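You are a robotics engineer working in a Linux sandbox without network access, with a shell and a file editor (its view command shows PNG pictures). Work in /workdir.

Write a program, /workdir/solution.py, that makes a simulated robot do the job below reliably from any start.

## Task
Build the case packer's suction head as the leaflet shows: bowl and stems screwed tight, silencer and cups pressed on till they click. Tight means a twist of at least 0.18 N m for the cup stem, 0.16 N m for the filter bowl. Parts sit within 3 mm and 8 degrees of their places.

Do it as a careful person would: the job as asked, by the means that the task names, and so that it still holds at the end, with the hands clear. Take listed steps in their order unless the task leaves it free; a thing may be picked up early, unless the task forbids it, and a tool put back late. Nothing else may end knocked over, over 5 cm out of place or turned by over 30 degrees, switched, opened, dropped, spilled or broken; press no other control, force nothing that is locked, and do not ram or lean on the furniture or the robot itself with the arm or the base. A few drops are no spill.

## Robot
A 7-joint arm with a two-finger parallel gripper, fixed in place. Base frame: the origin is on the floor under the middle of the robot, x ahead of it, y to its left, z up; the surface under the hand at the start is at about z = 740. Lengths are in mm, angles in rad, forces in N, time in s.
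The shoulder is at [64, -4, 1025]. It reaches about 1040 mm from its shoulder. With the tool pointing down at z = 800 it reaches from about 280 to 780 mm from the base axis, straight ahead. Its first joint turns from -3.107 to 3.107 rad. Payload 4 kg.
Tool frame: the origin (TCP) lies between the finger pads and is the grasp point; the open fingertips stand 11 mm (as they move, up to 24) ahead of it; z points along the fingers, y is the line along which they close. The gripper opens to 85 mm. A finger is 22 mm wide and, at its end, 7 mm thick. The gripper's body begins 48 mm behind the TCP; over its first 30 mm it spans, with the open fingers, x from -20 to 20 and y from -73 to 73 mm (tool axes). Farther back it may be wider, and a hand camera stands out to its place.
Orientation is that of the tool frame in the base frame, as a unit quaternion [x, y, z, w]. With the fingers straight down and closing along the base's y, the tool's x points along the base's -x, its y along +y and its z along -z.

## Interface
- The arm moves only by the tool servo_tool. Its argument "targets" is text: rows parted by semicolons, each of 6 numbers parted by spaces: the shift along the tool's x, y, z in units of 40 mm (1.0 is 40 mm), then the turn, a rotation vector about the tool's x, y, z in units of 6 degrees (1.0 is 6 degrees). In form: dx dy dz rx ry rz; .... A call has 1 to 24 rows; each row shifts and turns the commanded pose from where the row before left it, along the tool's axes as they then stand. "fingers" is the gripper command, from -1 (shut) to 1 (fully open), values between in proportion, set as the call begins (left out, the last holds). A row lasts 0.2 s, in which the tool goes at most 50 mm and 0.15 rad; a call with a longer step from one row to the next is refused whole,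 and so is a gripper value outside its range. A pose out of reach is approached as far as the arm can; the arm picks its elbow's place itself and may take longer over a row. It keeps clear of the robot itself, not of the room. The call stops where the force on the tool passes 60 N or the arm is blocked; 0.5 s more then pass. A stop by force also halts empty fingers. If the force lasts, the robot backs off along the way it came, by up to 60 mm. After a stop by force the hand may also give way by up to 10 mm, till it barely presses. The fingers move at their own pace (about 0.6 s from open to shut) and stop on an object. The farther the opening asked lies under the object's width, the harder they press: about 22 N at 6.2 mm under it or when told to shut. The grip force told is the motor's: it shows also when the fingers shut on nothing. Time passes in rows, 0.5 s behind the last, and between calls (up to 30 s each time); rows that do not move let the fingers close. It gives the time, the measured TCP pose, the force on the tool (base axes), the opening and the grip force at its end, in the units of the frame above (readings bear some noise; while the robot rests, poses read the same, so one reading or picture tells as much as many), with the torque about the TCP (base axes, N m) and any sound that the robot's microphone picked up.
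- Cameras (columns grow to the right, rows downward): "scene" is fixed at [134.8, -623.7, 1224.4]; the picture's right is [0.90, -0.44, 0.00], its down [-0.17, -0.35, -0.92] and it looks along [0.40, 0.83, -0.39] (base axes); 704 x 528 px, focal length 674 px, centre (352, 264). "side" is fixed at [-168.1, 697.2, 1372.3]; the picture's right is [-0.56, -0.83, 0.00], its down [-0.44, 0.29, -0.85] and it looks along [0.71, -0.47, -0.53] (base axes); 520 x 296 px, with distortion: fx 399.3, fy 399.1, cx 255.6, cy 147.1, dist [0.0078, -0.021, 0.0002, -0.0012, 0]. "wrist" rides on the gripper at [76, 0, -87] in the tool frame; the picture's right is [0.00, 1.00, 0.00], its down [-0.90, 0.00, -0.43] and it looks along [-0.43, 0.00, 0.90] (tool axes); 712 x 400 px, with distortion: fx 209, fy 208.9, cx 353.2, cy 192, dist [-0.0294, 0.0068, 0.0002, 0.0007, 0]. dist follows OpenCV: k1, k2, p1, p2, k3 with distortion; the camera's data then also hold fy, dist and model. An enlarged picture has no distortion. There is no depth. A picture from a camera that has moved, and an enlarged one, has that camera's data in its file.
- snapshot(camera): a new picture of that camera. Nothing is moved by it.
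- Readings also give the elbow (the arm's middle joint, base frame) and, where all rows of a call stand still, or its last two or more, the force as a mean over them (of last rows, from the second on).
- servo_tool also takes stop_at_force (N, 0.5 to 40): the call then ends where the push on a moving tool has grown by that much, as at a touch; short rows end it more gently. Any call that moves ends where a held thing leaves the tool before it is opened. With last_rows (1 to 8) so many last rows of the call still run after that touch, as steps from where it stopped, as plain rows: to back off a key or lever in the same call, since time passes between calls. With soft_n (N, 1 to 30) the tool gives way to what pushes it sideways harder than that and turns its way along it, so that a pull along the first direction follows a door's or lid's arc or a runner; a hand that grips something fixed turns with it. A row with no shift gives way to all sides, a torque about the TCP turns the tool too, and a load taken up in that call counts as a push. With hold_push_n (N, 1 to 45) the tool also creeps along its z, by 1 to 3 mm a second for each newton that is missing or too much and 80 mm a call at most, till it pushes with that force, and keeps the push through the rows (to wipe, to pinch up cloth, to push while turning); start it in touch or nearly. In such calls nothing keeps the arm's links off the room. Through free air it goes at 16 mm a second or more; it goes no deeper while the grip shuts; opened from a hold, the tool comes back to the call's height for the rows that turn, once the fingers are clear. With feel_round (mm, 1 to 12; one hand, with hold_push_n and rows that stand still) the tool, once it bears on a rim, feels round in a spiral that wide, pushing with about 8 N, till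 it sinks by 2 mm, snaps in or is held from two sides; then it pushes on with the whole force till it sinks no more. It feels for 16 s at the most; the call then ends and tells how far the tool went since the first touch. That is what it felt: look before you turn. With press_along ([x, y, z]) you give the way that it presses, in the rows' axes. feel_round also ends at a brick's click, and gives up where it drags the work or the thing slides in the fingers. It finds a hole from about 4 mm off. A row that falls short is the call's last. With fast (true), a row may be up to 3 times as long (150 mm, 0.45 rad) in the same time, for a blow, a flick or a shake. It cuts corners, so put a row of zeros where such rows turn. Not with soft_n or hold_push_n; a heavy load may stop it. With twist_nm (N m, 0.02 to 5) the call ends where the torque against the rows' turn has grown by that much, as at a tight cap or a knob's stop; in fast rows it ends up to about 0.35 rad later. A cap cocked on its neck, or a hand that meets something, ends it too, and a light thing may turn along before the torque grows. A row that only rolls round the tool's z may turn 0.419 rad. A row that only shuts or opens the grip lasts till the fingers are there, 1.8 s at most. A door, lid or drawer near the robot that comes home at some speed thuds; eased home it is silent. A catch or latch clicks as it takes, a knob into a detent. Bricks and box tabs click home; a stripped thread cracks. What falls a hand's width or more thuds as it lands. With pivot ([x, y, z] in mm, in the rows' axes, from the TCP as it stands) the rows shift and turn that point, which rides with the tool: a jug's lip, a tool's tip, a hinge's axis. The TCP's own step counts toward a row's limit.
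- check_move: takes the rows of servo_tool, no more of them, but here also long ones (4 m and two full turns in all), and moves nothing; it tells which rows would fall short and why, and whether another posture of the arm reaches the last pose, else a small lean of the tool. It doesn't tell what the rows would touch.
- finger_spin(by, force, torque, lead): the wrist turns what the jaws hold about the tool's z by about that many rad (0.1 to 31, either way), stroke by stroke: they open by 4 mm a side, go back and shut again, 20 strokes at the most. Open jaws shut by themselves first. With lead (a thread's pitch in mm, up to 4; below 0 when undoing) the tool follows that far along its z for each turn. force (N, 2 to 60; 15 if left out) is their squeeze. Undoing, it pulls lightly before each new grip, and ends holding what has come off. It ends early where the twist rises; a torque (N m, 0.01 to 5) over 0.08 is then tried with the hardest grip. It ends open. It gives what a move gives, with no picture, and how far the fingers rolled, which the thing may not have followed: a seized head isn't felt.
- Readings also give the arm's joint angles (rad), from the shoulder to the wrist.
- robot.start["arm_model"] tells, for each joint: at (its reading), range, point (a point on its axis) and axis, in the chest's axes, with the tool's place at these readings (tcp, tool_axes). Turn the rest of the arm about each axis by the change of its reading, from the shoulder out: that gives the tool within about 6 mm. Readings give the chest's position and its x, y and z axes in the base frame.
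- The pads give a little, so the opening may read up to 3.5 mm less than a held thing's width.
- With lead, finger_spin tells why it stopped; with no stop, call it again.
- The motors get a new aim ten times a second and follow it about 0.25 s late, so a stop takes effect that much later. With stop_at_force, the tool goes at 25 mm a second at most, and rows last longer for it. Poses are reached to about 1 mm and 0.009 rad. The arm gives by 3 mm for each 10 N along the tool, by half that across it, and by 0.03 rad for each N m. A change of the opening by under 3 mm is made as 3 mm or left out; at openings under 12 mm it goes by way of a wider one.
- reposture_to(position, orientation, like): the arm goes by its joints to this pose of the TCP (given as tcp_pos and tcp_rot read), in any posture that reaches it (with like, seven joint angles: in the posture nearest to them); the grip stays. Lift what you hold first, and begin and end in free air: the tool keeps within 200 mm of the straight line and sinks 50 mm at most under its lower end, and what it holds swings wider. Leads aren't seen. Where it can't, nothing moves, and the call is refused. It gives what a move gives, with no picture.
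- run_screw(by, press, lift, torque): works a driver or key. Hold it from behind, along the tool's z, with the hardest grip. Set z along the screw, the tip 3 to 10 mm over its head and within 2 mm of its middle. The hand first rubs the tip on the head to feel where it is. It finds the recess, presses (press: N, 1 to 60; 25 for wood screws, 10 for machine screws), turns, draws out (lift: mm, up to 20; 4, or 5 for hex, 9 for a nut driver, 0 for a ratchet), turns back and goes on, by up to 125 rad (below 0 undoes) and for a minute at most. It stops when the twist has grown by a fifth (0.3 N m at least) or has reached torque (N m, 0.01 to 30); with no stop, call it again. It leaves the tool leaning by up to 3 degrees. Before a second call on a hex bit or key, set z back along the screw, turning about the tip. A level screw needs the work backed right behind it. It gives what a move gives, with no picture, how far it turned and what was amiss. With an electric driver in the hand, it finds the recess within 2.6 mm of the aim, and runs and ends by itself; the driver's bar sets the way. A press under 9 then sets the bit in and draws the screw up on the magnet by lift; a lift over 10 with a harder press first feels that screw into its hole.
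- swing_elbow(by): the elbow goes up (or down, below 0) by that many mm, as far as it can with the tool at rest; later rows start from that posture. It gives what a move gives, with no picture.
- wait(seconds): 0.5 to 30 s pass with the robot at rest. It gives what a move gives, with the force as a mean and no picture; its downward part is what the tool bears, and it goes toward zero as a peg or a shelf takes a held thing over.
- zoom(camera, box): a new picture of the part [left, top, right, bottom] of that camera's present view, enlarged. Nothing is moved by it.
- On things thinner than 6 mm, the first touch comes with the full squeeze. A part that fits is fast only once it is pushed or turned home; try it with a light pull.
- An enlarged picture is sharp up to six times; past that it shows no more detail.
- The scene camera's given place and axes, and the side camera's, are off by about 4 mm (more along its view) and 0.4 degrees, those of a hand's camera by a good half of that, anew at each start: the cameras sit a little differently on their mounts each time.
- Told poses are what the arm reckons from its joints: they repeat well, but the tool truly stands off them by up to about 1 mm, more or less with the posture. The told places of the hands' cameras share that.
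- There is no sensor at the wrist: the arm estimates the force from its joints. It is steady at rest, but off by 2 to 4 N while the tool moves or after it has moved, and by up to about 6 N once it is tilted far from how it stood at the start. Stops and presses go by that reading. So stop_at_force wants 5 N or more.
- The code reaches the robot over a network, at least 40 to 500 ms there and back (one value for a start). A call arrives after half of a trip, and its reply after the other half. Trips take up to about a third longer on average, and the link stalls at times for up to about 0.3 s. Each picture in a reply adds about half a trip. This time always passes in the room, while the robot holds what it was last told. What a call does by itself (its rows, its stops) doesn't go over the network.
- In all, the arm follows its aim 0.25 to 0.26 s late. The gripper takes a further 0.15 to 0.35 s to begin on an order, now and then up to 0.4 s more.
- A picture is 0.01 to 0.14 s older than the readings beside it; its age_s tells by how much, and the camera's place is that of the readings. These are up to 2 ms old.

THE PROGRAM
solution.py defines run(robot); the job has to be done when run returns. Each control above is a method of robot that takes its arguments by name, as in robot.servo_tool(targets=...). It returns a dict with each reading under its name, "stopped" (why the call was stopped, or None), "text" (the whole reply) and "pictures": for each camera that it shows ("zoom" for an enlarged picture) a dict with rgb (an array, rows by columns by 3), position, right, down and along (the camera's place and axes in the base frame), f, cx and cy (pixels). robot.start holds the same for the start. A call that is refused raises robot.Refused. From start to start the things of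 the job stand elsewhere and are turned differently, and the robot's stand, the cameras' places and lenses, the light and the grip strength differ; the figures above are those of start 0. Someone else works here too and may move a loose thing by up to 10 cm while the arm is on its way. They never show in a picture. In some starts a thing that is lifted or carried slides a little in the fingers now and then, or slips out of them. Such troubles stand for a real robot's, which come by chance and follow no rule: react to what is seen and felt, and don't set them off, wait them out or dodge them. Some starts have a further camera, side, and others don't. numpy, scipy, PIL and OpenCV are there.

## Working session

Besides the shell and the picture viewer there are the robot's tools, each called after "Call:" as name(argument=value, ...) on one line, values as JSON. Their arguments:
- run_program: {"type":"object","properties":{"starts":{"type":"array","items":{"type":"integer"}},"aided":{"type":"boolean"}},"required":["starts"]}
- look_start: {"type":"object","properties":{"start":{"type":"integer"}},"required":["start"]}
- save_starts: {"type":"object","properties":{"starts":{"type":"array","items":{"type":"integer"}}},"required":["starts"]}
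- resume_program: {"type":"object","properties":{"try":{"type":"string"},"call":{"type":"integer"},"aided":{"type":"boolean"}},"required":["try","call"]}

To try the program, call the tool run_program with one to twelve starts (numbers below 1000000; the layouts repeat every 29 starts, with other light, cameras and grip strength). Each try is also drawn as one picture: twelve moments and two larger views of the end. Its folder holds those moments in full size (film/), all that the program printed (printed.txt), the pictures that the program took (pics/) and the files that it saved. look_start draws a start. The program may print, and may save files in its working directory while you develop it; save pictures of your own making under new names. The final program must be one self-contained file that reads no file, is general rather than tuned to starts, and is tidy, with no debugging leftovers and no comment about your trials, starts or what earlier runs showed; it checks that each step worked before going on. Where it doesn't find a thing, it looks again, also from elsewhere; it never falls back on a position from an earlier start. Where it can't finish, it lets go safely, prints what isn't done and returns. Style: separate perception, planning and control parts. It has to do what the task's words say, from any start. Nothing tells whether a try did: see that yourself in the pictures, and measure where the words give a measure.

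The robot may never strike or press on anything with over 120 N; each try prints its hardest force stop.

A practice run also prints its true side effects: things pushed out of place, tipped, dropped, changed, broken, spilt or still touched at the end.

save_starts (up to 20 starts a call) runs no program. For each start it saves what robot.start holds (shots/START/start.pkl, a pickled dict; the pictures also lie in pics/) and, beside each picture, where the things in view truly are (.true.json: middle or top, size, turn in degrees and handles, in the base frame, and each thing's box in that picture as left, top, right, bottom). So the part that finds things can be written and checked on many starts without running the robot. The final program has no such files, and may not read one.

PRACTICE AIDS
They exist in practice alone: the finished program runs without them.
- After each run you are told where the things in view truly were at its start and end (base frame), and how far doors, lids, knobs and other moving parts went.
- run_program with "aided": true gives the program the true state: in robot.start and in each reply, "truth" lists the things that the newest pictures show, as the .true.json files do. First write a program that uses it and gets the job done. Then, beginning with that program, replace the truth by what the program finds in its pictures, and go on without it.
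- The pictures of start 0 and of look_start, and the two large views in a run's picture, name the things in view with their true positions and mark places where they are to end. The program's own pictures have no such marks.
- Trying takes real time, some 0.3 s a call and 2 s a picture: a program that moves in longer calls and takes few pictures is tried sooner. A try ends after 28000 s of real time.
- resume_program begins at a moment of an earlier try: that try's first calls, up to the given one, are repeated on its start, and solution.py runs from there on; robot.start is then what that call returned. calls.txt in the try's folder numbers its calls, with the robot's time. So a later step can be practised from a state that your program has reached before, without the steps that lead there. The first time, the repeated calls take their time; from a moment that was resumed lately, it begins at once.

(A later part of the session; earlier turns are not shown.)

View /workdir/runs/002_start0/pics/001_zoom.png

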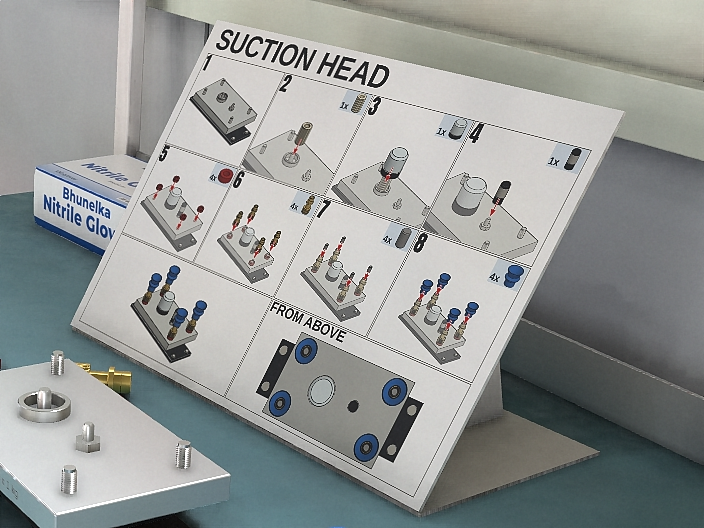

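View /workdir/runs/002_start0/pics/002_zoom.png

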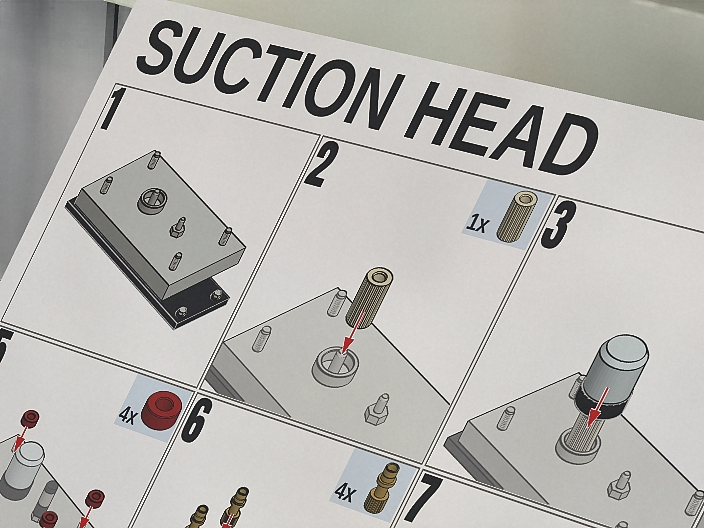

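View /workdir/runs/002_start0/pics/003_zoom.png

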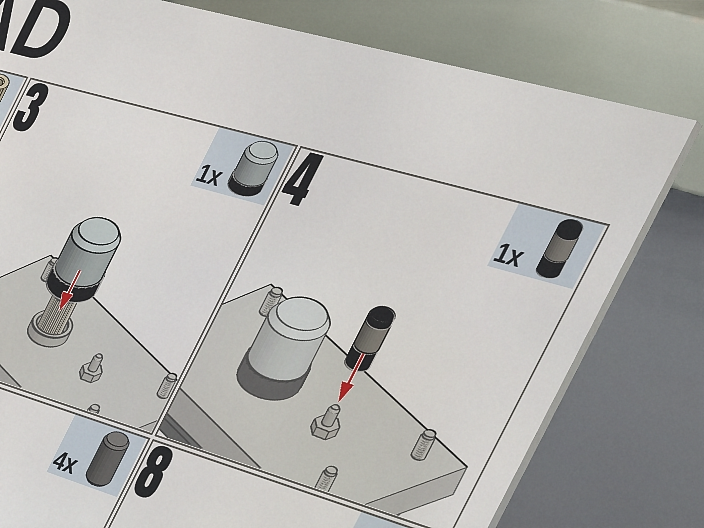

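View /workdir/runs/002_start0/pics/004_zoom.png

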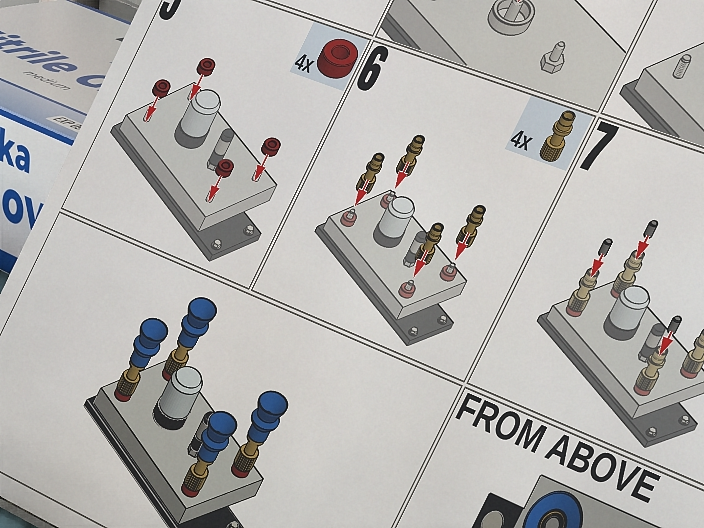

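View /workdir/runs/002_start0/pics/005_zoom.png

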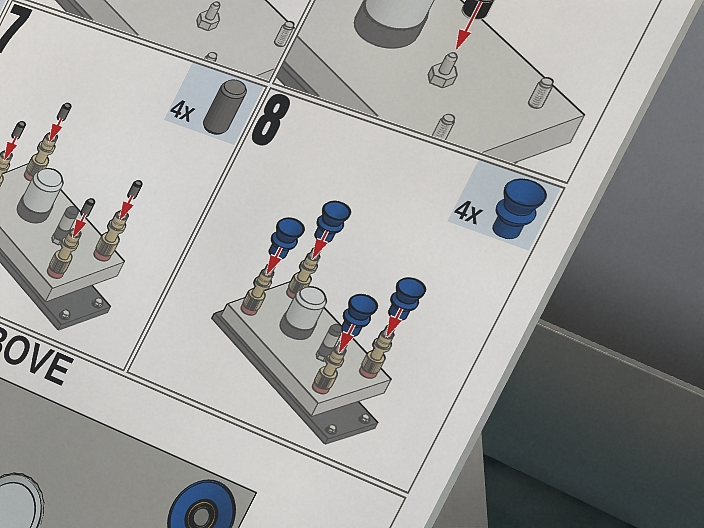

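View /workdir/runs/002_start0/pics/006_zoom.png

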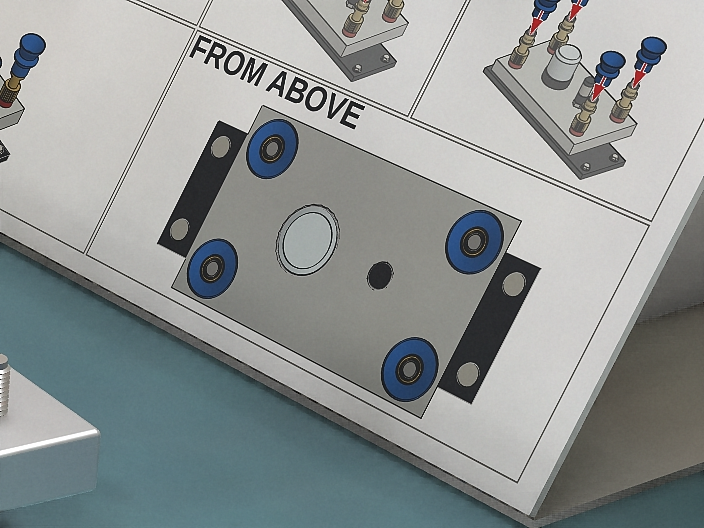

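View /workdir/runs/002_start0/pics/007_zoom.png

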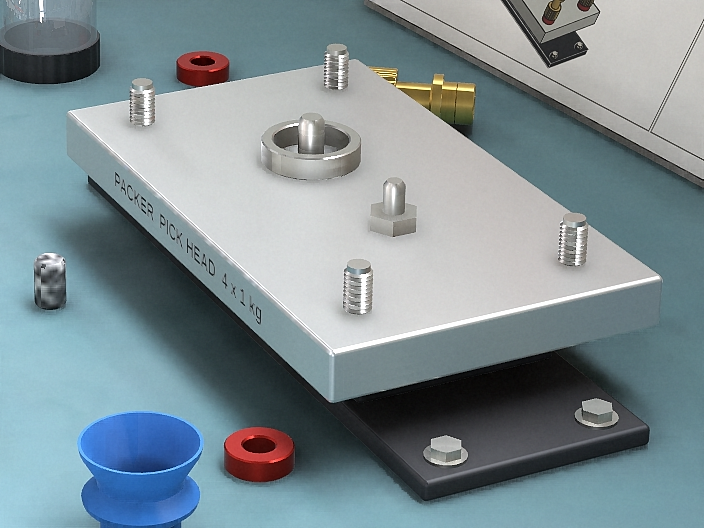

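View /workdir/runs/002_start0/film.png

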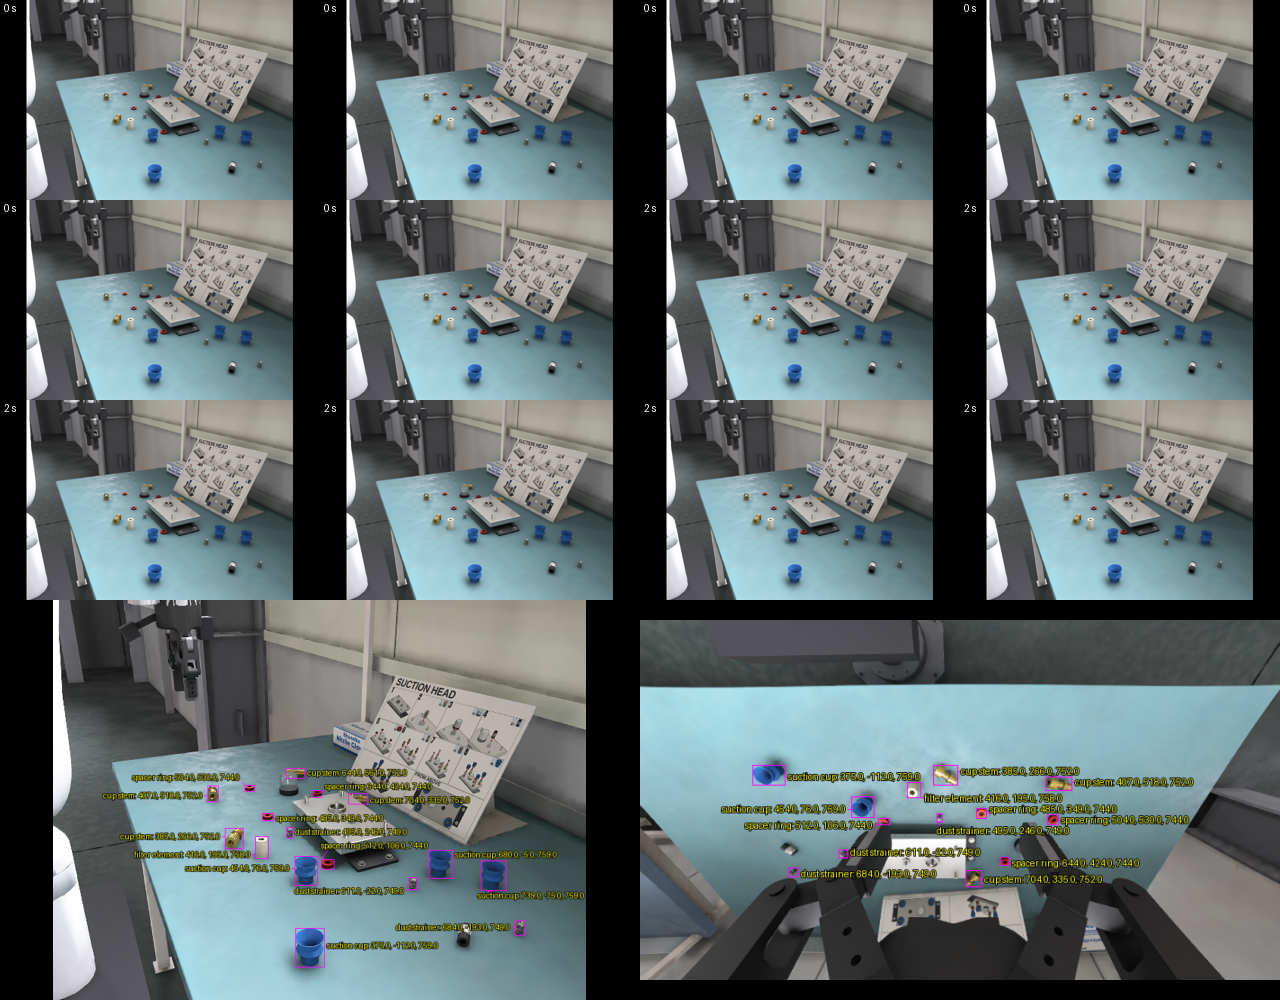

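```bash
cd /workdir; cat > /tmp/m.py <<'E'
import cv2, numpy as np, json, pickle
for g in range(5):
    ims=[cv2.imread(f'shots/{i}/pics/000_scene.png') for i in range(4*g,4*g+4)]
    print([i.shape for i in ims])
    ims=[cv2.resize(i,(704,528)) for i in ims]
    cv2.imwrite(f'/tmp/m{g}.png',np.vstack([np.hstack(ims[:2]),np.hstack(ims[2:])]))
for i in range(20):
    s=pickle.load(open(f'shots/{i}/start.pkl','rb'))
    print(i,s['tcp_pos'],s['tcp_rot'],s['chest position'],list(s['pictures']))
    for c,p in s['pictures'].items(): print('   ',c,{k:(np.round(v,2).tolist() if k not in('rgb','model') else (v.shape if k=='rgb' else v)) for k,v in p.items()})
E
python3 /tmp/m.py; ls shots/0/pics
```

```text
[(528, 704, 3), (528, 704, 3), (528, 704, 3), (528, 704, 3)]
[(528, 704, 3), (528, 704, 3), (528, 704, 3), (528, 704, 3)]
[(528, 704, 3), (528, 704, 3), (528, 704, 3), (528, 704, 3)]
[(528, 704, 3), (528, 704, 3), (528, 704, 3), (528, 704, 3)]
[(528, 704, 3), (528, 704, 3), (528, 704, 3), (528, 704, 3)]
0 [320.1, 290.8, 1049.1] [-0.001, 1.0, 0.0, 0.0] [0.1, -0.2, 1024.6] ['scene', 'wrist', 'side']
    scene {'position': [134.8, -623.7, 1224.4], 'right': [0.9, -0.44, 0.0], 'down': [-0.17, -0.35, -0.92], 'along': [0.4, 0.83, -0.39], 'f': 673.6, 'cx': 352.0, 'cy': 264.0, 'age_s': 0.04, 'rgb': (528, 704, 3)}
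    wrist {'position': [243.7, 291.0, 1134.9], 'right': [-0.0, 1.0, -0.0], 'down': [0.9, 0.0, 0.43], 'along': [0.43, -0.0, -0.9], 'f': 209.0, 'cx': 353.2, 'cy': 192.0, 'fy': 208.9, 'dist': [-0.03, 0.01, 0.0, 0.0, 0.0], 'model': 'radial', 'age_s': 0.04, 'rgb': (400, 712, 3)}
    side {'position': [-168.1, 697.2, 1372.3], 'right': [-0.56, -0.83, 0.0], 'down': [-0.44, 0.29, -0.85], 'along': [0.71, -0.47, -0.53], 'f': 399.3, 'cx': 255.6, 'cy': 147.1, 'fy': 399.1, 'dist': [0.01, -0.02, 0.0, -0.0, 0.0], 'model': 'radial', 'age_s': 0.04, 'rgb': (296, 520, 3)}
1 [384.8, -286.7, 1043.2] [0.0, 1.0, 0.0, 0.0] [0.1, 0.1, 1024.8] ['scene', 'wrist', 'side']
    scene {'position': [170.4, 816.8, 1140.7], 'right': [-0.88, -0.47, 0.0], 'down': [-0.15, 0.29, -0.95], 'along': [0.45, -0.83, -0.33], 'f': 649.8, 'cx': 352.0, 'cy': 264.0, 'age_s': 0.04, 'rgb': (528, 704, 3)}
    wrist {'position': [309.8, -285.5, 1129.0], 'right': [-0.0, 1.0, -0.0], 'down': [0.9, 0.0, 0.43], 'along': [0.43, -0.0, -0.9], 'f': 209.0, 'cx': 353.2, 'cy': 192.0, 'fy': 208.9, 'dist': [-0.03, 0.01, 0.0, 0.0, 0.0], 'model': 'radial', 'age_s': 0.05, 'rgb': (400, 712, 3)}
    side {'position': [-3.3, 734.5, 1842.1], 'right': [-0.79, -0.61, 0.0], 'down': [-0.45, 0.59, -0.67], 'along': [0.41, -0.53, -0.74], 'f': 402.5, 'cx': 255.6, 'cy': 147.1, 'fy': 402.4, 'dist': [0.01, -0.02, 0.0, -0.0, 0.0], 'model': 'radial', 'age_s': 0.04, 'rgb': (296, 520, 3)}
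2 [440.3, 131.7, 1041.1] [0.001, 1.0, 0.0, 0.0] [-0.0, 0.1, 1024.9] ['scene', 'wrist', 'side']
    scene {'position': [83.7, 779.2, 1151.2], 'right': [-0.88, -0.47, 0.0], 'down': [-0.16, 0.3, -0.94], 'along': [0.44, -0.83, -0.34], 'f': 621.1, 'cx': 352.0, 'cy': 264.0, 'age_s': 0.1, 'rgb': (528, 704, 3)}
    wrist {'position': [364.0, 131.1, 1126.9], 'right': [-0.0, 1.0, 0.0], 'down': [0.9, 0.0, 0.43], 'along': [0.43, 0.0, -0.9], 'f': 209.0, 'cx': 353.2, 'cy': 192.0, 'fy': 208.9, 'dist': [-0.03, 0.01, 0.0, 0.0, 0.0], 'model': 'radial', 'age_s': 0.05, 'rgb': (400, 712, 3)}
    side {'position': [27.3, -921.9, 1781.6], 'right': [0.84, -0.55, 0.0], 'down': [-0.38, -0.58, -0.72], 'along': [0.39, 0.6, -0.69], 'f': 400.4, 'cx': 255.6, 'cy': 147.1, 'fy': 400.3, 'dist': [0.01, -0.02, 0.0, -0.0, 0.0], 'model': 'radial', 'age_s': 0.11, 'rgb': (296, 520, 3)}
3 [458.3, -174.9, 1085.7] [0.0, 1.0, -0.001, 0.001] [0.0, -0.0, 1024.9] ['scene', 'wrist', 'side']
    scene {'position': [349.8, 663.0, 1285.8], 'right': [-0.95, -0.33, 0.0], 'down': [-0.16, 0.45, -0.88], 'along': [0.29, -0.83, -0.48], 'f': 636.5, 'cx': 352.0, 'cy': 264.0, 'age_s': 0.08, 'rgb': (528, 704, 3)}
    wrist {'position': [383.1, -175.1, 1171.5], 'right': [0.0, 1.0, 0.0], 'down': [0.9, -0.0, 0.43], 'along': [0.43, -0.0, -0.9], 'f': 209.0, 'cx': 353.2, 'cy': 192.0, 'fy': 208.9, 'dist': [-0.03, 0.01, 0.0, 0.0, 0.0], 'model': 'radial', 'age_s': 0.04, 'rgb': (400, 712, 3)}
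    side {'position': [95.5, -1119.7, 1581.4], 'right': [0.9, -0.43, 0.0], 'down': [-0.25, -0.52, -0.82], 'along': [0.35, 0.74, -0.58], 'f': 402.5, 'cx': 255.6, 'cy': 147.1, 'fy': 402.4, 'dist': [0.01, -0.02, 0.0, -0.0, 0.0], 'model': 'radial', 'age_s': 0.1, 'rgb': (296, 520, 3)}
4 [485.0, 250.9, 1049.7] [0.0, 1.0, 0.0, 0.0] [-0.1, -0.1, 1024.8] ['scene', 'wrist', 'side']
    scene {'position': [-67.4, -804.6, 1122.8], 'right': [0.79, -0.61, 0.0], 'down': [-0.17, -0.22, -0.96], 'along': [0.58, 0.76, -0.28], 'f': 708.8, 'cx': 352.0, 'cy': 264.0, 'age_s': 0.08, 'rgb': (528, 704, 3)}
    wrist {'position': [410.3, 250.5, 1135.3], 'right': [0.0, 1.0, -0.0], 'down': [0.9, 0.0, 0.43], 'along': [0.43, -0.0, -0.9], 'f': 209.0, 'cx': 353.2, 'cy': 192.0, 'fy': 208.9, 'dist': [-0.03, 0.01, 0.0, 0.0, 0.0], 'model': 'radial', 'age_s': 0.04, 'rgb': (400, 712, 3)}
    side {'position': [81.3, 551.6, 1698.7], 'right': [-0.81, -0.59, 0.0], 'down': [-0.49, 0.67, -0.56], 'along': [0.33, -0.46, -0.83], 'f': 359.5, 'cx': 255.6, 'cy': 147.1, 'fy': 359.3, 'dist': [0.01, -0.02, 0.0, -0.0, 0.0], 'model': 'radial', 'age_s': 0.09, 'rgb': (296, 520, 3)}
5 [434.8, 150.4, 1097.6] [0.0, 1.0, 0.0, -0.001] [-0.1, -0.0, 1024.8] ['scene', 'wrist', 'side']
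    scene {'position': [140.7, -1057.0, 1204.6], 'right': [0.88, -0.48, 0.0], 'down': [-0.18, -0.33, -0.93], 'along': [0.45, 0.81, -0.37], 'f': 673.7, 'cx': 352.0, 'cy': 264.0, 'age_s': 0.11, 'rgb': (528, 704, 3)}
    wrist {'position': [358.4, 151.1, 1183.4], 'right': [-0.0, 1.0, 0.0], 'down': [0.9, -0.0, 0.43], 'along': [0.43, 0.0, -0.9], 'f': 209.0, 'cx': 353.2, 'cy': 192.0, 'fy': 208.9, 'dist': [-0.03, 0.01, 0.0, 0.0, 0.0], 'model': 'radial', 'age_s': 0.1, 'rgb': (400, 712, 3)}
    side {'position': [-109.0, -918.7, 1840.5], 'right': [0.71, -0.7, 0.0], 'down': [-0.51, -0.51, -0.7], 'along': [0.49, 0.49, -0.72], 'f': 402.5, 'cx': 255.6, 'cy': 147.1, 'fy': 402.4, 'dist': [0.01, -0.02, 0.0, -0.0, 0.0], 'model': 'radial', 'age_s': 0.11, 'rgb': (296, 520, 3)}
6 [456.7, 53.4, 1064.6] [0.0, 1.0, 0.0, 0.0] [-0.0, -0.0, 1024.8] ['scene', 'wrist', 'side']
    scene {'position': [-8.1, 769.6, 1166.4], 'right': [-0.81, -0.59, 0.0], 'down': [-0.2, 0.28, -0.94], 'along': [0.55, -0.76, -0.34], 'f': 614.9, 'cx': 352.0, 'cy': 264.0, 'age_s': 0.09, 'rgb': (528, 704, 3)}
    wrist {'position': [381.6, 52.5, 1150.6], 'right': [-0.0, 1.0, -0.0], 'down': [0.9, 0.0, 0.43], 'along': [0.43, 0.0, -0.9], 'f': 209.0, 'cx': 353.2, 'cy': 192.0, 'fy': 208.9, 'dist': [-0.03, 0.01, 0.0, 0.0, 0.0], 'model': 'radial', 'age_s': 0.02, 'rgb': (400, 712, 3)}
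    side {'position': [181.0, 1016.1, 1702.6], 'right': [-0.94, -0.34, 0.0], 'down': [-0.22, 0.61, -0.77], 'along': [0.26, -0.72, -0.64], 'f': 390.7, 'cx': 255.6, 'cy': 147.1, 'fy': 390.5, 'dist': [0.01, -0.02, 0.0, -0.0, 0.0], 'model': 'radial', 'age_s': 0.07, 'rgb': (296, 520, 3)}
7 [440.9, 131.0, 1101.4] [0.0, 1.0, 0.0, 0.0] [0.2, -0.2, 1024.8] ['scene', 'wrist', 'side']
    scene {'position': [285.0, -1073.6, 1211.9], 'right': [0.96, -0.26, 0.0], 'down': [-0.1, -0.38, -0.92], 'along': [0.24, 0.89, -0.39], 'f': 649.9, 'cx': 352.0, 'cy': 264.0, 'age_s': 0.02, 'rgb': (528, 704, 3)}
    wrist {'position': [364.3, 131.0, 1187.4], 'right': [-0.0, 1.0, 0.0], 'down': [0.9, -0.0, 0.43], 'along': [0.43, 0.0, -0.9], 'f': 209.0, 'cx': 353.2, 'cy': 192.0, 'fy': 208.9, 'dist': [-0.03, 0.01, 0.0, 0.0, 0.0], 'model': 'radial', 'age_s': 0.02, 'rgb': (400, 712, 3)}
    side {'position': [-64.5, 1101.5, 1982.7], 'right': [-0.87, -0.5, 0.0], 'down': [-0.33, 0.57, -0.75], 'along': [0.38, -0.65, -0.66], 'f': 402.5, 'cx': 255.6, 'cy': 147.1, 'fy': 402.4, 'dist': [0.01, -0.02, 0.0, -0.0, 0.0], 'model': 'radial', 'age_s': 0.04, 'rgb': (296, 520, 3)}
8 [437.0, 141.9, 1093.7] [0.0, 1.0, -0.001, 0.0] [-0.1, -0.1, 1024.7] ['scene', 'wrist', 'side']
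    scene {'position': [176.5, 920.7, 1214.6], 'right': [-0.94, -0.35, 0.0], 'down': [-0.13, 0.35, -0.93], 'along': [0.33, -0.87, -0.37], 'f': 623.4, 'cx': 352.0, 'cy': 264.0, 'age_s': 0.06, 'rgb': (528, 704, 3)}
    wrist {'position': [360.3, 142.3, 1179.9], 'right': [-0.0, 1.0, -0.0], 'down': [0.9, 0.0, 0.43], 'along': [0.43, -0.0, -0.9], 'f': 209.0, 'cx': 353.2, 'cy': 192.0, 'fy': 208.9, 'dist': [-0.03, 0.01, 0.0, 0.0, 0.0], 'model': 'radial', 'age_s': 0.04, 'rgb': (400, 712, 3)}
    side {'position': [286.5, -714.6, 1491.4], 'right': [0.97, -0.25, 0.0], 'down': [-0.17, -0.64, -0.75], 'along': [0.19, 0.72, -0.66], 'f': 343.1, 'cx': 255.6, 'cy': 147.1, 'fy': 342.9, 'dist': [0.01, -0.02, 0.0, -0.0, 0.0], 'model': 'radial', 'age_s': 0.11, 'rgb': (296, 520, 3)}
9 [445.2, 238.7, 1093.2] [0.0, 1.0, 0.0, 0.0] [-0.1, -0.1, 1024.7] ['scene', 'wrist', 'side']
    scene {'position': [-337.5, 770.5, 1441.7], 'right': [-0.7, -0.71, 0.0], 'down': [-0.3, 0.3, -0.91], 'along': [0.64, -0.64, -0.42], 'f': 725.3, 'cx': 352.0, 'cy': 264.0, 'age_s': 0.04, 'rgb': (528, 704, 3)}
    wrist {'position': [368.6, 238.6, 1179.3], 'right': [-0.0, 1.0, 0.0], 'down': [0.9, -0.0, 0.43], 'along': [0.43, 0.0, -0.9], 'f': 209.0, 'cx': 353.2, 'cy': 192.0, 'fy': 208.9, 'dist': [-0.03, 0.01, 0.0, 0.0, 0.0], 'model': 'radial', 'age_s': 0.05, 'rgb': (400, 712, 3)}
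    side {'position': [214.9, -691.4, 1740.5], 'right': [0.88, -0.48, 0.0], 'down': [-0.4, -0.74, -0.54], 'along': [0.26, 0.47, -0.84], 'f': 332.9, 'cx': 255.6, 'cy': 147.1, 'fy': 332.7, 'dist': [0.01, -0.02, 0.0, -0.0, 0.0], 'model': 'radial', 'age_s': 0.04, 'rgb': (296, 520, 3)}
10 [467.2, 8.5, 1104.0] [0.001, 1.0, 0.0, 0.001] [0.2, 0.1, 1024.8] ['scene', 'wrist', 'side']
    scene {'position': [351.0, -856.7, 1263.2], 'right': [0.97, -0.26, 0.0], 'down': [-0.11, -0.43, -0.9], 'along': [0.23, 0.87, -0.44], 'f': 640.5, 'cx': 352.0, 'cy': 264.0, 'age_s': 0.12, 'rgb': (528, 704, 3)}
    wrist {'position': [391.1, 7.8, 1189.7], 'right': [-0.0, 1.0, -0.0], 'down': [0.9, 0.0, 0.43], 'along': [0.43, -0.0, -0.9], 'f': 209.0, 'cx': 353.2, 'cy': 192.0, 'fy': 208.9, 'dist': [-0.03, 0.01, 0.0, 0.0, 0.0], 'model': 'radial', 'age_s': 0.13, 'rgb': (400, 712, 3)}
    side {'position': [-149.9, 704.4, 1545.4], 'right': [-0.6, -0.8, 0.0], 'down': [-0.5, 0.37, -0.78], 'along': [0.63, -0.47, -0.62], 'f': 402.5, 'cx': 255.6, 'cy': 147.1, 'fy': 402.4, 'dist': [0.01, -0.02, 0.0, -0.0, 0.0], 'model': 'radial', 'age_s': 0.11, 'rgb': (296, 520, 3)}
11 [447.5, 106.1, 1113.1] [0.0, 1.0, 0.0, 0.001] [-0.0, -0.2, 1024.6] ['scene', 'wrist', 'side']
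    scene {'position': [118.0, 786.9, 1269.0], 'right': [-0.87, -0.49, 0.0], 'down': [-0.22, 0.39, -0.89], 'along': [0.44, -0.78, -0.45], 'f': 657.8, 'cx': 352.0, 'cy': 264.0, 'age_s': 0.04, 'rgb': (528, 704, 3)}
    wrist {'position': [370.8, 106.0, 1199.0], 'right': [-0.0, 1.0, 0.0], 'down': [0.9, -0.0, 0.43], 'along': [0.43, 0.0, -0.9], 'f': 209.0, 'cx': 353.2, 'cy': 192.0, 'fy': 208.9, 'dist': [-0.03, 0.01, 0.0, 0.0, 0.0], 'model': 'radial', 'age_s': 0.05, 'rgb': (400, 712, 3)}
    side {'position': [167.4, -450.4, 1674.9], 'right': [0.72, -0.7, 0.0], 'down': [-0.61, -0.62, -0.49], 'along': [0.34, 0.35, -0.87], 'f': 335.6, 'cx': 255.6, 'cy': 147.1, 'fy': 335.5, 'dist': [0.01, -0.02, 0.0, -0.0, 0.0], 'model': 'radial', 'age_s': 0.02, 'rgb': (296, 520, 3)}
12 [410.6, 84.7, 1102.6] [0.001, 1.0, 0.001, -0.001] [-0.1, 0.1, 1024.8] ['scene', 'wrist', 'side']
    scene {'position': [82.1, -792.0, 1265.9], 'right': [0.82, -0.57, 0.0], 'down': [-0.26, -0.38, -0.89], 'along': [0.5, 0.73, -0.46], 'f': 629.3, 'cx': 352.0, 'cy': 264.0, 'age_s': 0.05, 'rgb': (528, 704, 3)}
    wrist {'position': [334.8, 84.2, 1188.8], 'right': [0.0, 1.0, 0.0], 'down': [0.9, -0.0, 0.43], 'along': [0.43, -0.0, -0.9], 'f': 209.0, 'cx': 353.2, 'cy': 192.0, 'fy': 208.9, 'dist': [-0.03, 0.01, 0.0, 0.0, 0.0], 'model': 'radial', 'age_s': 0.03, 'rgb': (400, 712, 3)}
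    side {'position': [298.3, 893.4, 1882.9], 'right': [-0.95, -0.31, 0.0], 'down': [-0.24, 0.74, -0.62], 'along': [0.19, -0.59, -0.78], 'f': 369.4, 'cx': 255.6, 'cy': 147.1, 'fy': 369.3, 'dist': [0.01, -0.02, 0.0, -0.0, 0.0], 'model': 'radial', 'age_s': 0.03, 'rgb': (296, 520, 3)}
13 [447.7, 106.2, 1113.3] [0.0, 1.0, 0.001, 0.001] [0.1, 0.0, 1024.7] ['scene', 'wrist', 'side']
    scene {'position': [101.4, -796.3, 1166.6], 'right': [0.83, -0.56, 0.0], 'down': [-0.18, -0.26, -0.95], 'along': [0.53, 0.79, -0.32], 'f': 643.2, 'cx': 352.0, 'cy': 264.0, 'age_s': 0.06, 'rgb': (528, 704, 3)}
    wrist {'position': [373.0, 105.3, 1198.6], 'right': [0.0, 1.0, 0.0], 'down': [0.9, -0.0, 0.43], 'along': [0.43, 0.0, -0.9], 'f': 209.0, 'cx': 353.2, 'cy': 192.0, 'fy': 208.9, 'dist': [-0.03, 0.01, 0.0, 0.0, 0.0], 'model': 'radial', 'age_s': 0.04, 'rgb': (400, 712, 3)}
    side {'position': [88.8, -447.8, 1654.0], 'right': [0.58, -0.81, 0.0], 'down': [-0.63, -0.45, -0.63], 'along': [0.51, 0.37, -0.78], 'f': 368.0, 'cx': 255.6, 'cy': 147.1, 'fy': 367.8, 'dist': [0.01, -0.02, 0.0, -0.0, 0.0], 'model': 'radial', 'age_s': 0.06, 'rgb': (296, 520, 3)}
14 [307.4, 341.9, 1009.4] [0.0, 1.0, 0.0, 0.0] [0.0, 0.1, 1024.8] ['scene', 'wrist', 'side']
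    scene {'position': [181.8, 890.1, 1093.1], 'right': [-0.94, -0.35, 0.0], 'down': [-0.09, 0.23, -0.97], 'along': [0.34, -0.91, -0.25], 'f': 676.8, 'cx': 352.0, 'cy': 264.0, 'age_s': 0.08, 'rgb': (528, 704, 3)}
    wrist {'position': [230.8, 342.4, 1095.4], 'right': [0.0, 1.0, 0.0], 'down': [0.9, -0.0, 0.43], 'along': [0.43, 0.0, -0.9], 'f': 209.0, 'cx': 353.2, 'cy': 192.0, 'fy': 208.9, 'dist': [-0.03, 0.01, 0.0, 0.0, 0.0], 'model': 'radial', 'age_s': 0.03, 'rgb': (400, 712, 3)}
    side {'position': [-43.4, -491.1, 1643.6], 'right': [0.6, -0.8, 0.0], 'down': [-0.56, -0.42, -0.71], 'along': [0.57, 0.43, -0.7], 'f': 402.5, 'cx': 255.6, 'cy': 147.1, 'fy': 402.4, 'dist': [0.01, -0.02, 0.0, -0.0, 0.0], 'model': 'radial', 'age_s': 0.1, 'rgb': (296, 520, 3)}
15 [459.0, 25.0, 1060.6] [0.001, 1.0, 0.0, 0.0] [-0.0, 0.0, 1024.9] ['scene', 'wrist', 'side']
    scene {'position': [246.0, -1388.7, 1275.5], 'right': [0.98, -0.2, 0.0], 'down': [-0.07, -0.33, -0.94], 'along': [0.19, 0.92, -0.33], 'f': 725.3, 'cx': 352.0, 'cy': 264.0, 'age_s': 0.05, 'rgb': (528, 704, 3)}
    wrist {'position': [382.9, 24.1, 1146.5], 'right': [0.0, 1.0, 0.0], 'down': [0.9, -0.0, 0.43], 'along': [0.43, 0.0, -0.9], 'f': 209.0, 'cx': 353.2, 'cy': 192.0, 'fy': 208.9, 'dist': [-0.03, 0.01, 0.0, 0.0, 0.0], 'model': 'radial', 'age_s': 0.05, 'rgb': (400, 712, 3)}
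    side {'position': [23.3, -762.6, 1491.8], 'right': [0.72, -0.7, 0.0], 'down': [-0.46, -0.47, -0.75], 'along': [0.53, 0.54, -0.66], 'f': 377.0, 'cx': 255.6, 'cy': 147.1, 'fy': 376.9, 'dist': [0.01, -0.02, 0.0, -0.0, 0.0], 'model': 'radial', 'age_s': 0.1, 'rgb': (296, 520, 3)}
16 [467.9, 275.0, 1006.2] [0.001, 1.0, 0.001, 0.0] [0.1, -0.1, 1024.9] ['scene', 'wrist', 'side']
    scene {'position': [-2.9, 653.7, 1241.4], 'right': [-0.78, -0.62, 0.0], 'down': [-0.24, 0.3, -0.92], 'along': [0.57, -0.72, -0.39], 'f': 725.3, 'cx': 352.0, 'cy': 264.0, 'age_s': 0.1, 'rgb': (528, 704, 3)}
    wrist {'position': [393.2, 276.0, 1091.7], 'right': [0.0, 1.0, 0.0], 'down': [0.9, -0.0, 0.43], 'along': [0.43, 0.0, -0.9], 'f': 209.0, 'cx': 353.2, 'cy': 192.0, 'fy': 208.9, 'dist': [-0.03, 0.01, 0.0, 0.0, 0.0], 'model': 'radial', 'age_s': 0.03, 'rgb': (400, 712, 3)}
    side {'position': [-62.1, -802.1, 1394.0], 'right': [0.77, -0.64, 0.0], 'down': [-0.37, -0.44, -0.82], 'along': [0.53, 0.63, -0.57], 'f': 349.0, 'cx': 255.6, 'cy': 147.1, 'fy': 348.9, 'dist': [0.01, -0.02, 0.0, -0.0, 0.0], 'model': 'radial', 'age_s': 0.06, 'rgb': (296, 520, 3)}
17 [450.3, -114.1, 1035.6] [0.001, 1.0, 0.0, 0.0] [-0.0, -0.2, 1024.8] ['scene', 'wrist', 'side']
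    scene {'position': [-23.4, -698.7, 1269.2], 'right': [0.79, -0.61, 0.0], 'down': [-0.23, -0.3, -0.93], 'along': [0.57, 0.74, -0.37], 'f': 683.2, 'cx': 352.0, 'cy': 264.0, 'age_s': 0.04, 'rgb': (528, 704, 3)}
    wrist {'position': [375.0, -113.1, 1121.5], 'right': [0.0, 1.0, 0.0], 'down': [0.9, -0.0, 0.43], 'along': [0.43, -0.0, -0.9], 'f': 209.0, 'cx': 353.2, 'cy': 192.0, 'fy': 208.9, 'dist': [-0.03, 0.01, 0.0, 0.0, 0.0], 'model': 'radial', 'age_s': 0.04, 'rgb': (400, 712, 3)}
    side {'position': [-38.4, 1047.3, 1771.2], 'right': [-0.87, -0.49, 0.0], 'down': [-0.34, 0.61, -0.71], 'along': [0.35, -0.62, -0.7], 'f': 402.5, 'cx': 255.6, 'cy': 147.1, 'fy': 402.4, 'dist': [0.01, -0.02, 0.0, -0.0, 0.0], 'model': 'radial', 'age_s': 0.02, 'rgb': (296, 520, 3)}
18 [432.5, -157.0, 1078.1] [0.001, 1.0, 0.0, 0.001] [0.1, -0.1, 1024.8] ['scene', 'wrist', 'side']
    scene {'position': [-39.4, -905.4, 1263.0], 'right': [0.73, -0.68, 0.0], 'down': [-0.32, -0.34, -0.88], 'along': [0.6, 0.65, -0.47], 'f': 600.0, 'cx': 352.0, 'cy': 264.0, 'age_s': 0.05, 'rgb': (528, 704, 3)}
    wrist {'position': [357.6, -157.4, 1163.8], 'right': [0.0, 1.0, -0.0], 'down': [0.9, 0.0, 0.43], 'along': [0.43, -0.0, -0.9], 'f': 209.0, 'cx': 353.2, 'cy': 192.0, 'fy': 208.9, 'dist': [-0.03, 0.01, 0.0, 0.0, 0.0], 'model': 'radial', 'age_s': 0.04, 'rgb': (400, 712, 3)}
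    side {'position': [199.5, 312.8, 1699.2], 'right': [-0.74, -0.67, 0.0], 'down': [-0.56, 0.62, -0.54], 'along': [0.36, -0.4, -0.84], 'f': 337.0, 'cx': 255.6, 'cy': 147.1, 'fy': 336.9, 'dist': [0.01, -0.02, 0.0, -0.0, 0.0], 'model': 'radial', 'age_s': 0.05, 'rgb': (296, 520, 3)}
19 [354.8, -293.8, 1106.3] [-0.001, 1.0, -0.001, 0.0] [-0.0, 0.1, 1024.9] ['scene', 'wrist', 'side']
    scene {'position': [70.6, -667.8, 1306.3], 'right': [0.77, -0.64, 0.0], 'down': [-0.35, -0.42, -0.84], 'along': [0.53, 0.64, -0.55], 'f': 601.2, 'cx': 352.0, 'cy': 264.0, 'age_s': 0.02, 'rgb': (528, 704, 3)}
    wrist {'position': [278.3, -292.5, 1191.6], 'right': [-0.0, 1.0, -0.0], 'down': [0.9, 0.0, 0.43], 'along': [0.43, -0.0, -0.9], 'f': 209.0, 'cx': 353.2, 'cy': 192.0, 'fy': 208.9, 'dist': [-0.03, 0.01, 0.0, 0.0, 0.0], 'model': 'radial', 'age_s': 0.04, 'rgb': (400, 712, 3)}
    side {'position': [125.0, 545.2, 1550.5], 'right': [-0.79, -0.61, 0.0], 'down': [-0.46, 0.59, -0.66], 'along': [0.41, -0.53, -0.75], 'f': 306.8, 'cx': 255.6, 'cy': 147.1, 'fy': 306.6, 'dist': [0.01, -0.02, 0.0, -0.0, 0.0], 'model': 'radial', 'age_s': 0.03, 'rgb': (296, 520, 3)}
000_scene.json
000_scene.png
000_scene.true.json
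000_side.json
000_side.png
000_side.true.json
000_wrist.json
000_wrist.png
000_wrist.true.json
```

```bash
cd /workdir; cat > /tmp/t.py <<'E'
import json,glob
for i in range(20):
    T={}
    for f in glob.glob(f'shots/{i}/pics/*.true.json'):
        for t in json.load(open(f))['things']:
            T[(t['name'],tuple(t['centre']))]=t
    print('---',i,len(T))
    names=sorted(set(k[0] for k in T))
    for n in names:
        L=[t for k,t in T.items() if k[0]==n]
        print('  ',n,L[0]['size'],[(tuple(int(x) for x in t['centre']),t.get('tilt')) for t in L])
E
python3 /tmp/t.py
```

```text
--- 0 16
   cup stem [26.0, 25.0, 50.0] [((704, 335, 752), 91), ((644, 561, 752), 91), ((385, 266, 752), 91), ((407, 518, 752), 91)]
   dust strainer [12.0, 12.0, 19.0] [((684, -193, 749), 0), ((495, 246, 749), 0), ((611, -22, 749), 0)]
   filter element [24.0, 23.0, 36.0] [((416, 195, 758), 0)]
   spacer ring [24.0, 23.0, 8.0] [((504, 530, 744), 0), ((644, 424, 744), 0), ((485, 349, 744), 0), ((512, 106, 744), 0)]
   suction cup [40.0, 38.0, 39.0] [((375, -112, 759), 0), ((680, -5, 759), 0), ((454, 76, 759), 0), ((739, -75, 759), 0)]
--- 1 16
   cup stem [26.0, 25.0, 50.0] [((510, -14, 752), 91), ((576, 160, 752), 91), ((460, 60, 752), 91), ((440, 124, 752), 91)]
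   dust strainer [12.0, 12.0, 19.0] [((539, 54, 749), 0), ((565, -310, 749), 0), ((635, -350, 749), 0)]
   filter element [24.0, 23.0, 36.0] [((777, -94, 758), 0)]
   spacer ring [24.0, 23.0, 8.0] [((554, 407, 744), 0), ((748, 53, 744), 0), ((724, 122, 744), 0), ((442, 187, 744), 0)]
   suction cup [40.0, 38.0, 39.0] [((679, -337, 759), 0), ((678, -269, 759), 0), ((732, -443, 759), 0), ((533, -216, 759), 0)]
--- 2 16
   cup stem [26.0, 25.0, 50.0] [((604, 124, 752), 91), ((679, 163, 752), 91), ((493, -30, 752), 91), ((727, 283, 752), 91)]
   dust strainer [12.0, 12.0, 19.0] [((564, 38, 749), 0), ((511, -274, 749), 0), ((719, -299, 749), 0), ((518, -134, 749), 0)]
   filter element [24.0, 23.0, 36.0] [((537, -49, 758), 0)]
   spacer ring [24.0, 23.0, 8.0] [((557, 237, 744), 0), ((756, 79, 744), 0), ((600, 384, 744), 0), ((496, -95, 744), 0)]
   suction cup [40.0, 38.0, 39.0] [((793, -405, 759), 0), ((414, -464, 759), 0), ((524, -350, 759), 0)]
--- 3 16
   cup stem [26.0, 25.0, 50.0] [((732, -78, 752), 91), ((576, 85, 752), 91), ((476, 148, 752), 91), ((389, 91, 752), 91)]
   dust strainer [12.0, 12.0, 19.0] [((696, -231, 749), 0), ((507, -512, 749), 0), ((687, -63, 749), 0), ((738, -261, 749), 0)]
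   filter element [24.0, 23.0, 36.0] [((791, 80, 758), 0)]
   spacer ring [24.0, 23.0, 8.0] [((560, 184, 744), 0), ((407, -47, 744), 0), ((726, 228, 744), 0), ((620, 9, 744), 0)]
   suction cup [40.0, 38.0, 39.0] [((499, -270, 759), 0), ((570, -412, 759), 0), ((429, -354, 759), 0)]
--- 4 16
   cup stem [26.0, 25.0, 50.0] [((632, 529, 752), 91), ((325, 163, 752), 91), ((679, 152, 752), 91), ((688, 303, 752), 91)]
   dust strainer [12.0, 12.0, 19.0] [((750, -331, 749), 0), ((690, -323, 749), 0), ((520, -332, 749), 0), ((419, -84, 749), 0)]
   filter element [24.0, 23.0, 36.0] [((668, 365, 758), 0)]
   spacer ring [24.0, 23.0, 8.0] [((439, 97, 744), 0), ((460, 380, 744), 0), ((621, 262, 744), 0)]
   suction cup [40.0, 38.0, 39.0] [((443, -29, 759), 0), ((460, -470, 759), 0), ((506, 2, 759), 0), ((694, -253, 759), 0)]
--- 5 16
   cup stem [26.0, 25.0, 50.0] [((670, -47, 752), 91), ((412, 100, 752), 91), ((381, 173, 752), 91), ((640, 45, 752), 91)]
   dust strainer [12.0, 12.0, 19.0] [((685, -555, 749), 0), ((785, -585, 749), 0), ((473, -554, 749), 0)]
   filter bowl [48.0, 46.0, 50.0] [((549, 96, 765), 0)]
   filter element [24.0, 23.0, 36.0] [((490, -89, 758), 0)]
   spacer ring [24.0, 23.0, 8.0] [((569, 14, 744), 0), ((653, 160, 744), 0), ((495, 217, 744), 0)]
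   suction cup [40.0, 38.0, 39.0] [((732, -446, 759), 0), ((474, -198, 759), 0), ((592, -662, 759), 0), ((330, -292, 759), 0)]
--- 6 16
   cup stem [26.0, 25.0, 50.0] [((806, 243, 752), 91), ((632, 197, 752), 91), ((467, 434, 752), 91), ((703, 259, 752), 91)]
   dust strainer [12.0, 12.0, 19.0] [((470, -313, 749), 0), ((714, -80, 749), 0), ((546, -351, 749), 0), ((558, -175, 749), 0)]
   filter element [24.0, 23.0, 36.0] [((727, -35, 758), 0)]
   spacer ring [24.0, 23.0, 8.0] [((598, 386, 744), 0), ((664, 411, 744), 0), ((743, 342, 744), 0), ((441, 301, 744), 0)]
   suction cup [40.0, 38.0, 39.0] [((639, -321, 759), 0), ((498, -492, 759), 0), ((715, -222, 759), 0)]
--- 7 16
   cup stem [26.0, 25.0, 50.0] [((828, 199, 752), 91), ((535, 319, 752), 91), ((702, 225, 752), 91), ((860, 102, 752), 91)]
   dust strainer [12.0, 12.0, 19.0] [((535, -435, 749), 0), ((488, -496, 749), 0), ((486, -241, 749), 0)]
   filter element [24.0, 23.0, 36.0] [((467, 236, 758), 0)]
   spacer ring [24.0, 23.0, 8.0] [((599, 131, 744), 0), ((622, 270, 744), 0), ((770, -210, 744), 0), ((775, 4, 744), 0)]
   suction cup [40.0, 38.0, 39.0] [((587, -353, 759), 0), ((436, -487, 759), 0), ((530, -285, 759), 0), ((450, -374, 759), 0)]
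--- 8 16
   cup stem [26.0, 25.0, 50.0] [((586, 435, 752), 91), ((767, 162, 752), 91), ((671, 180, 752), 91), ((704, 292, 752), 91)]
   dust strainer [12.0, 12.0, 19.0] [((737, -230, 749), 0), ((451, -322, 749), 0), ((510, -316, 749), 0)]
   filter element [24.0, 23.0, 36.0] [((740, 47, 758), 0)]
   spacer ring [24.0, 23.0, 8.0] [((864, 235, 744), 0), ((561, 387, 744), 0), ((555, 308, 744), 0), ((722, 96, 744), 0)]
   suction cup [40.0, 38.0, 39.0] [((636, -201, 759), 0), ((351, -258, 759), 0), ((756, -323, 759), 0), ((480, -175, 759), 0)]
--- 9 16
   cup stem [26.0, 25.0, 50.0] [((486, -109, 752), 91), ((711, 162, 752), 91), ((604, 103, 752), 91), ((619, 189, 752), 91)]
   dust strainer [12.0, 12.0, 19.0] [((618, -346, 749), 0), ((679, -391, 749), 0), ((749, -433, 749), 0), ((797, -536, 749), 0)]
   filter element [24.0, 23.0, 36.0] [((422, 139, 758), 0)]
   spacer ring [24.0, 23.0, 8.0] [((672, 67, 744), 0), ((494, -242, 744), 0), ((352, 105, 744), 0), ((685, -22, 744), 0)]
   suction cup [40.0, 38.0, 39.0] [((496, -567, 759), 0), ((419, -337, 759), 0), ((559, -459, 759), 0)]
--- 10 16
   cup stem [26.0, 25.0, 50.0] [((476, 274, 752), 91), ((564, 415, 752), 91), ((579, 321, 752), 91), ((576, 594, 752), 91)]
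   dust strainer [12.0, 12.0, 19.0] [((500, -67, 749), 0), ((417, -330, 749), 0), ((515, -13, 749), 0), ((633, -289, 749), 0)]
   filter element [24.0, 23.0, 36.0] [((408, 431, 758), 0)]
   spacer ring [24.0, 23.0, 8.0] [((675, 519, 744), 0), ((483, 147, 744), 0), ((516, 364, 744), 0), ((586, 489, 744), 0)]
   suction cup [40.0, 38.0, 39.0] [((462, -18, 759), 0), ((706, -250, 759), 0), ((804, -323, 759), 0)]
--- 11 16
   cup stem [26.0, 25.0, 50.0] [((436, 351, 752), 91), ((404, 87, 752), 91), ((649, 260, 752), 91), ((508, 296, 752), 91)]
   dust strainer [12.0, 12.0, 19.0] [((416, 0, 749), 0), ((492, -172, 749), 0), ((418, -431, 749), 0), ((705, -55, 749), 0)]
   filter element [24.0, 23.0, 36.0] [((592, 436, 758), 0)]
   spacer ring [24.0, 23.0, 8.0] [((481, 2, 744), 0), ((510, 76, 744), 0), ((570, 311, 744), 0), ((616, 197, 744), 0)]
   suction cup [40.0, 38.0, 39.0] [((782, -283, 759), 0), ((507, -329, 759), 0), ((615, -221, 759), 0)]
--- 12 16
   cup stem [26.0, 25.0, 50.0] [((486, 201, 752), 91), ((684, 362, 752), 91), ((419, 68, 752), 91), ((691, 91, 752), 91)]
   dust strainer [12.0, 12.0, 19.0] [((717, -409, 749), 0), ((588, -264, 749), 0), ((704, -242, 749), 0), ((711, -193, 749), 0)]
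   filter element [24.0, 23.0, 36.0] [((652, 244, 758), 0)]
   spacer ring [24.0, 23.0, 8.0] [((718, -45, 744), 0), ((538, 338, 744), 0), ((554, 151, 744), 0), ((476, 70, 744), 0)]
   suction cup [40.0, 38.0, 39.0] [((526, -324, 759), 0), ((769, -274, 759), 0), ((497, -467, 759), 0)]
--- 13 16
   cup stem [26.0, 25.0, 50.0] [((686, 370, 752), 91), ((747, 206, 752), 91), ((743, 68, 752), 91), ((611, 385, 752), 91)]
   dust strainer [12.0, 12.0, 19.0] [((549, -135, 749), 0), ((574, -199, 749), 0), ((567, -77, 749), 0), ((680, -200, 749), 0)]
   filter element [24.0, 23.0, 36.0] [((735, -56, 758), 0)]
   spacer ring [24.0, 23.0, 8.0] [((499, 41, 744), 0), ((430, 3, 744), 0), ((722, 266, 744), 0), ((837, 268, 744), 0)]
   suction cup [40.0, 38.0, 39.0] [((487, -193, 759), 0), ((735, -393, 759), 0), ((426, -273, 759), 0)]
--- 14 16
   cup stem [26.0, 25.0, 50.0] [((439, 344, 752), 91), ((639, 249, 752), 91), ((643, 411, 752), 91), ((691, 100, 752), 91)]
   dust strainer [12.0, 12.0, 19.0] [((660, -264, 749), 0), ((662, 168, 749), 0), ((617, -169, 749), 0)]
   filter element [24.0, 23.0, 36.0] [((460, -42, 758), 0)]
   spacer ring [24.0, 23.0, 8.0] [((545, 220, 744), 0), ((717, 231, 744), 0), ((616, 353, 744), 0), ((491, 108, 744), 0)]
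   suction cup [40.0, 38.0, 39.0] [((685, -192, 759), 0), ((392, -103, 759), 0), ((655, -496, 759), 0), ((783, -266, 759), 0)]
--- 15 16
   cup stem [26.0, 25.0, 50.0] [((635, 105, 752), 91), ((449, 114, 752), 91), ((479, 278, 752), 91), ((690, -5, 752), 91)]
   dust strainer [12.0, 12.0, 19.0] [((523, -427, 749), 0), ((650, -418, 749), 0), ((617, -328, 749), 0), ((653, -505, 749), 0)]
   filter element [24.0, 23.0, 36.0] [((616, 35, 758), 0)]
   spacer ring [24.0, 23.0, 8.0] [((458, -183, 744), 0), ((457, -59, 744), 0), ((520, 219, 744), 0), ((694, -133, 744), 0)]
   suction cup [40.0, 38.0, 39.0] [((552, -348, 759), 0), ((485, -361, 759), 0), ((542, -603, 759), 0)]
--- 16 16
   cup stem [26.0, 25.0, 50.0] [((426, -115, 752), 91), ((794, 141, 752), 91), ((682, -16, 752), 91), ((531, 34, 752), 91)]
   dust strainer [12.0, 12.0, 19.0] [((518, -204, 749), 0), ((522, -447, 749), 0), ((552, -336, 749), 0), ((542, -570, 749), 0)]
   filter element [24.0, 23.0, 36.0] [((549, 176, 758), 0)]
   spacer ring [24.0, 23.0, 8.0] [((514, 263, 744), 0), ((613, 318, 744), 0), ((657, 77, 744), 0), ((648, 237, 744), 0)]
   suction cup [40.0, 38.0, 39.0] [((572, -460, 759), 0), ((366, -412, 759), 0), ((416, -182, 759), 0)]
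--- 17 16
   cup stem [26.0, 25.0, 50.0] [((539, 401, 752), 91), ((473, 334, 752), 91), ((694, 394, 752), 91), ((304, 513, 752), 91)]
   dust strainer [12.0, 12.0, 19.0] [((526, -157, 749), 0), ((695, -4, 749), 0), ((449, 56, 749), 0), ((433, 146, 749), 0)]
   filter element [24.0, 23.0, 36.0] [((685, 209, 758), 0)]
   spacer ring [24.0, 23.0, 8.0] [((634, 474, 744), 0), ((621, 407, 744), 0), ((468, 107, 744), 0), ((503, 161, 744), 0)]
   suction cup [40.0, 38.0, 39.0] [((505, -207, 759), 0), ((380, -47, 759), 0), ((575, -84, 759), 0)]
--- 18 16
   cup stem [26.0, 25.0, 50.0] [((673, 45, 752), 91), ((575, 284, 752), 91), ((417, 6, 752), 91), ((606, 175, 752), 91)]
   dust strainer [12.0, 12.0, 19.0] [((545, -620, 749), 0), ((495, -202, 749), 0), ((819, -476, 749), 0), ((420, -542, 749), 0)]
   filter element [24.0, 23.0, 36.0] [((588, 3, 758), 0)]
   spacer ring [24.0, 23.0, 8.0] [((736, -101, 744), 0), ((776, 154, 744), 0), ((693, 124, 744), 0)]
   suction cup [40.0, 38.0, 39.0] [((438, -683, 759), 0), ((670, -399, 759), 0), ((354, -458, 759), 0), ((500, -450, 759), 0)]
--- 19 16
   cup stem [26.0, 25.0, 50.0] [((515, 438, 752), 91), ((652, 149, 752), 91), ((594, 293, 752), 91), ((554, 135, 752), 91)]
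   dust strainer [12.0, 12.0, 19.0] [((423, -398, 749), 0), ((552, -295, 749), 0), ((549, 68, 749), 0), ((544, -57, 749), 0)]
   filter element [24.0, 23.0, 36.0] [((794, 121, 758), 0)]
   spacer ring [24.0, 23.0, 8.0] [((766, 25, 744), 0), ((697, 235, 744), 0), ((634, 229, 744), 0), ((352, 294, 744), 0)]
   suction cup [40.0, 38.0, 39.0] [((724, -325, 759), 0), ((612, -320, 759), 0), ((619, -398, 759), 0)]
```

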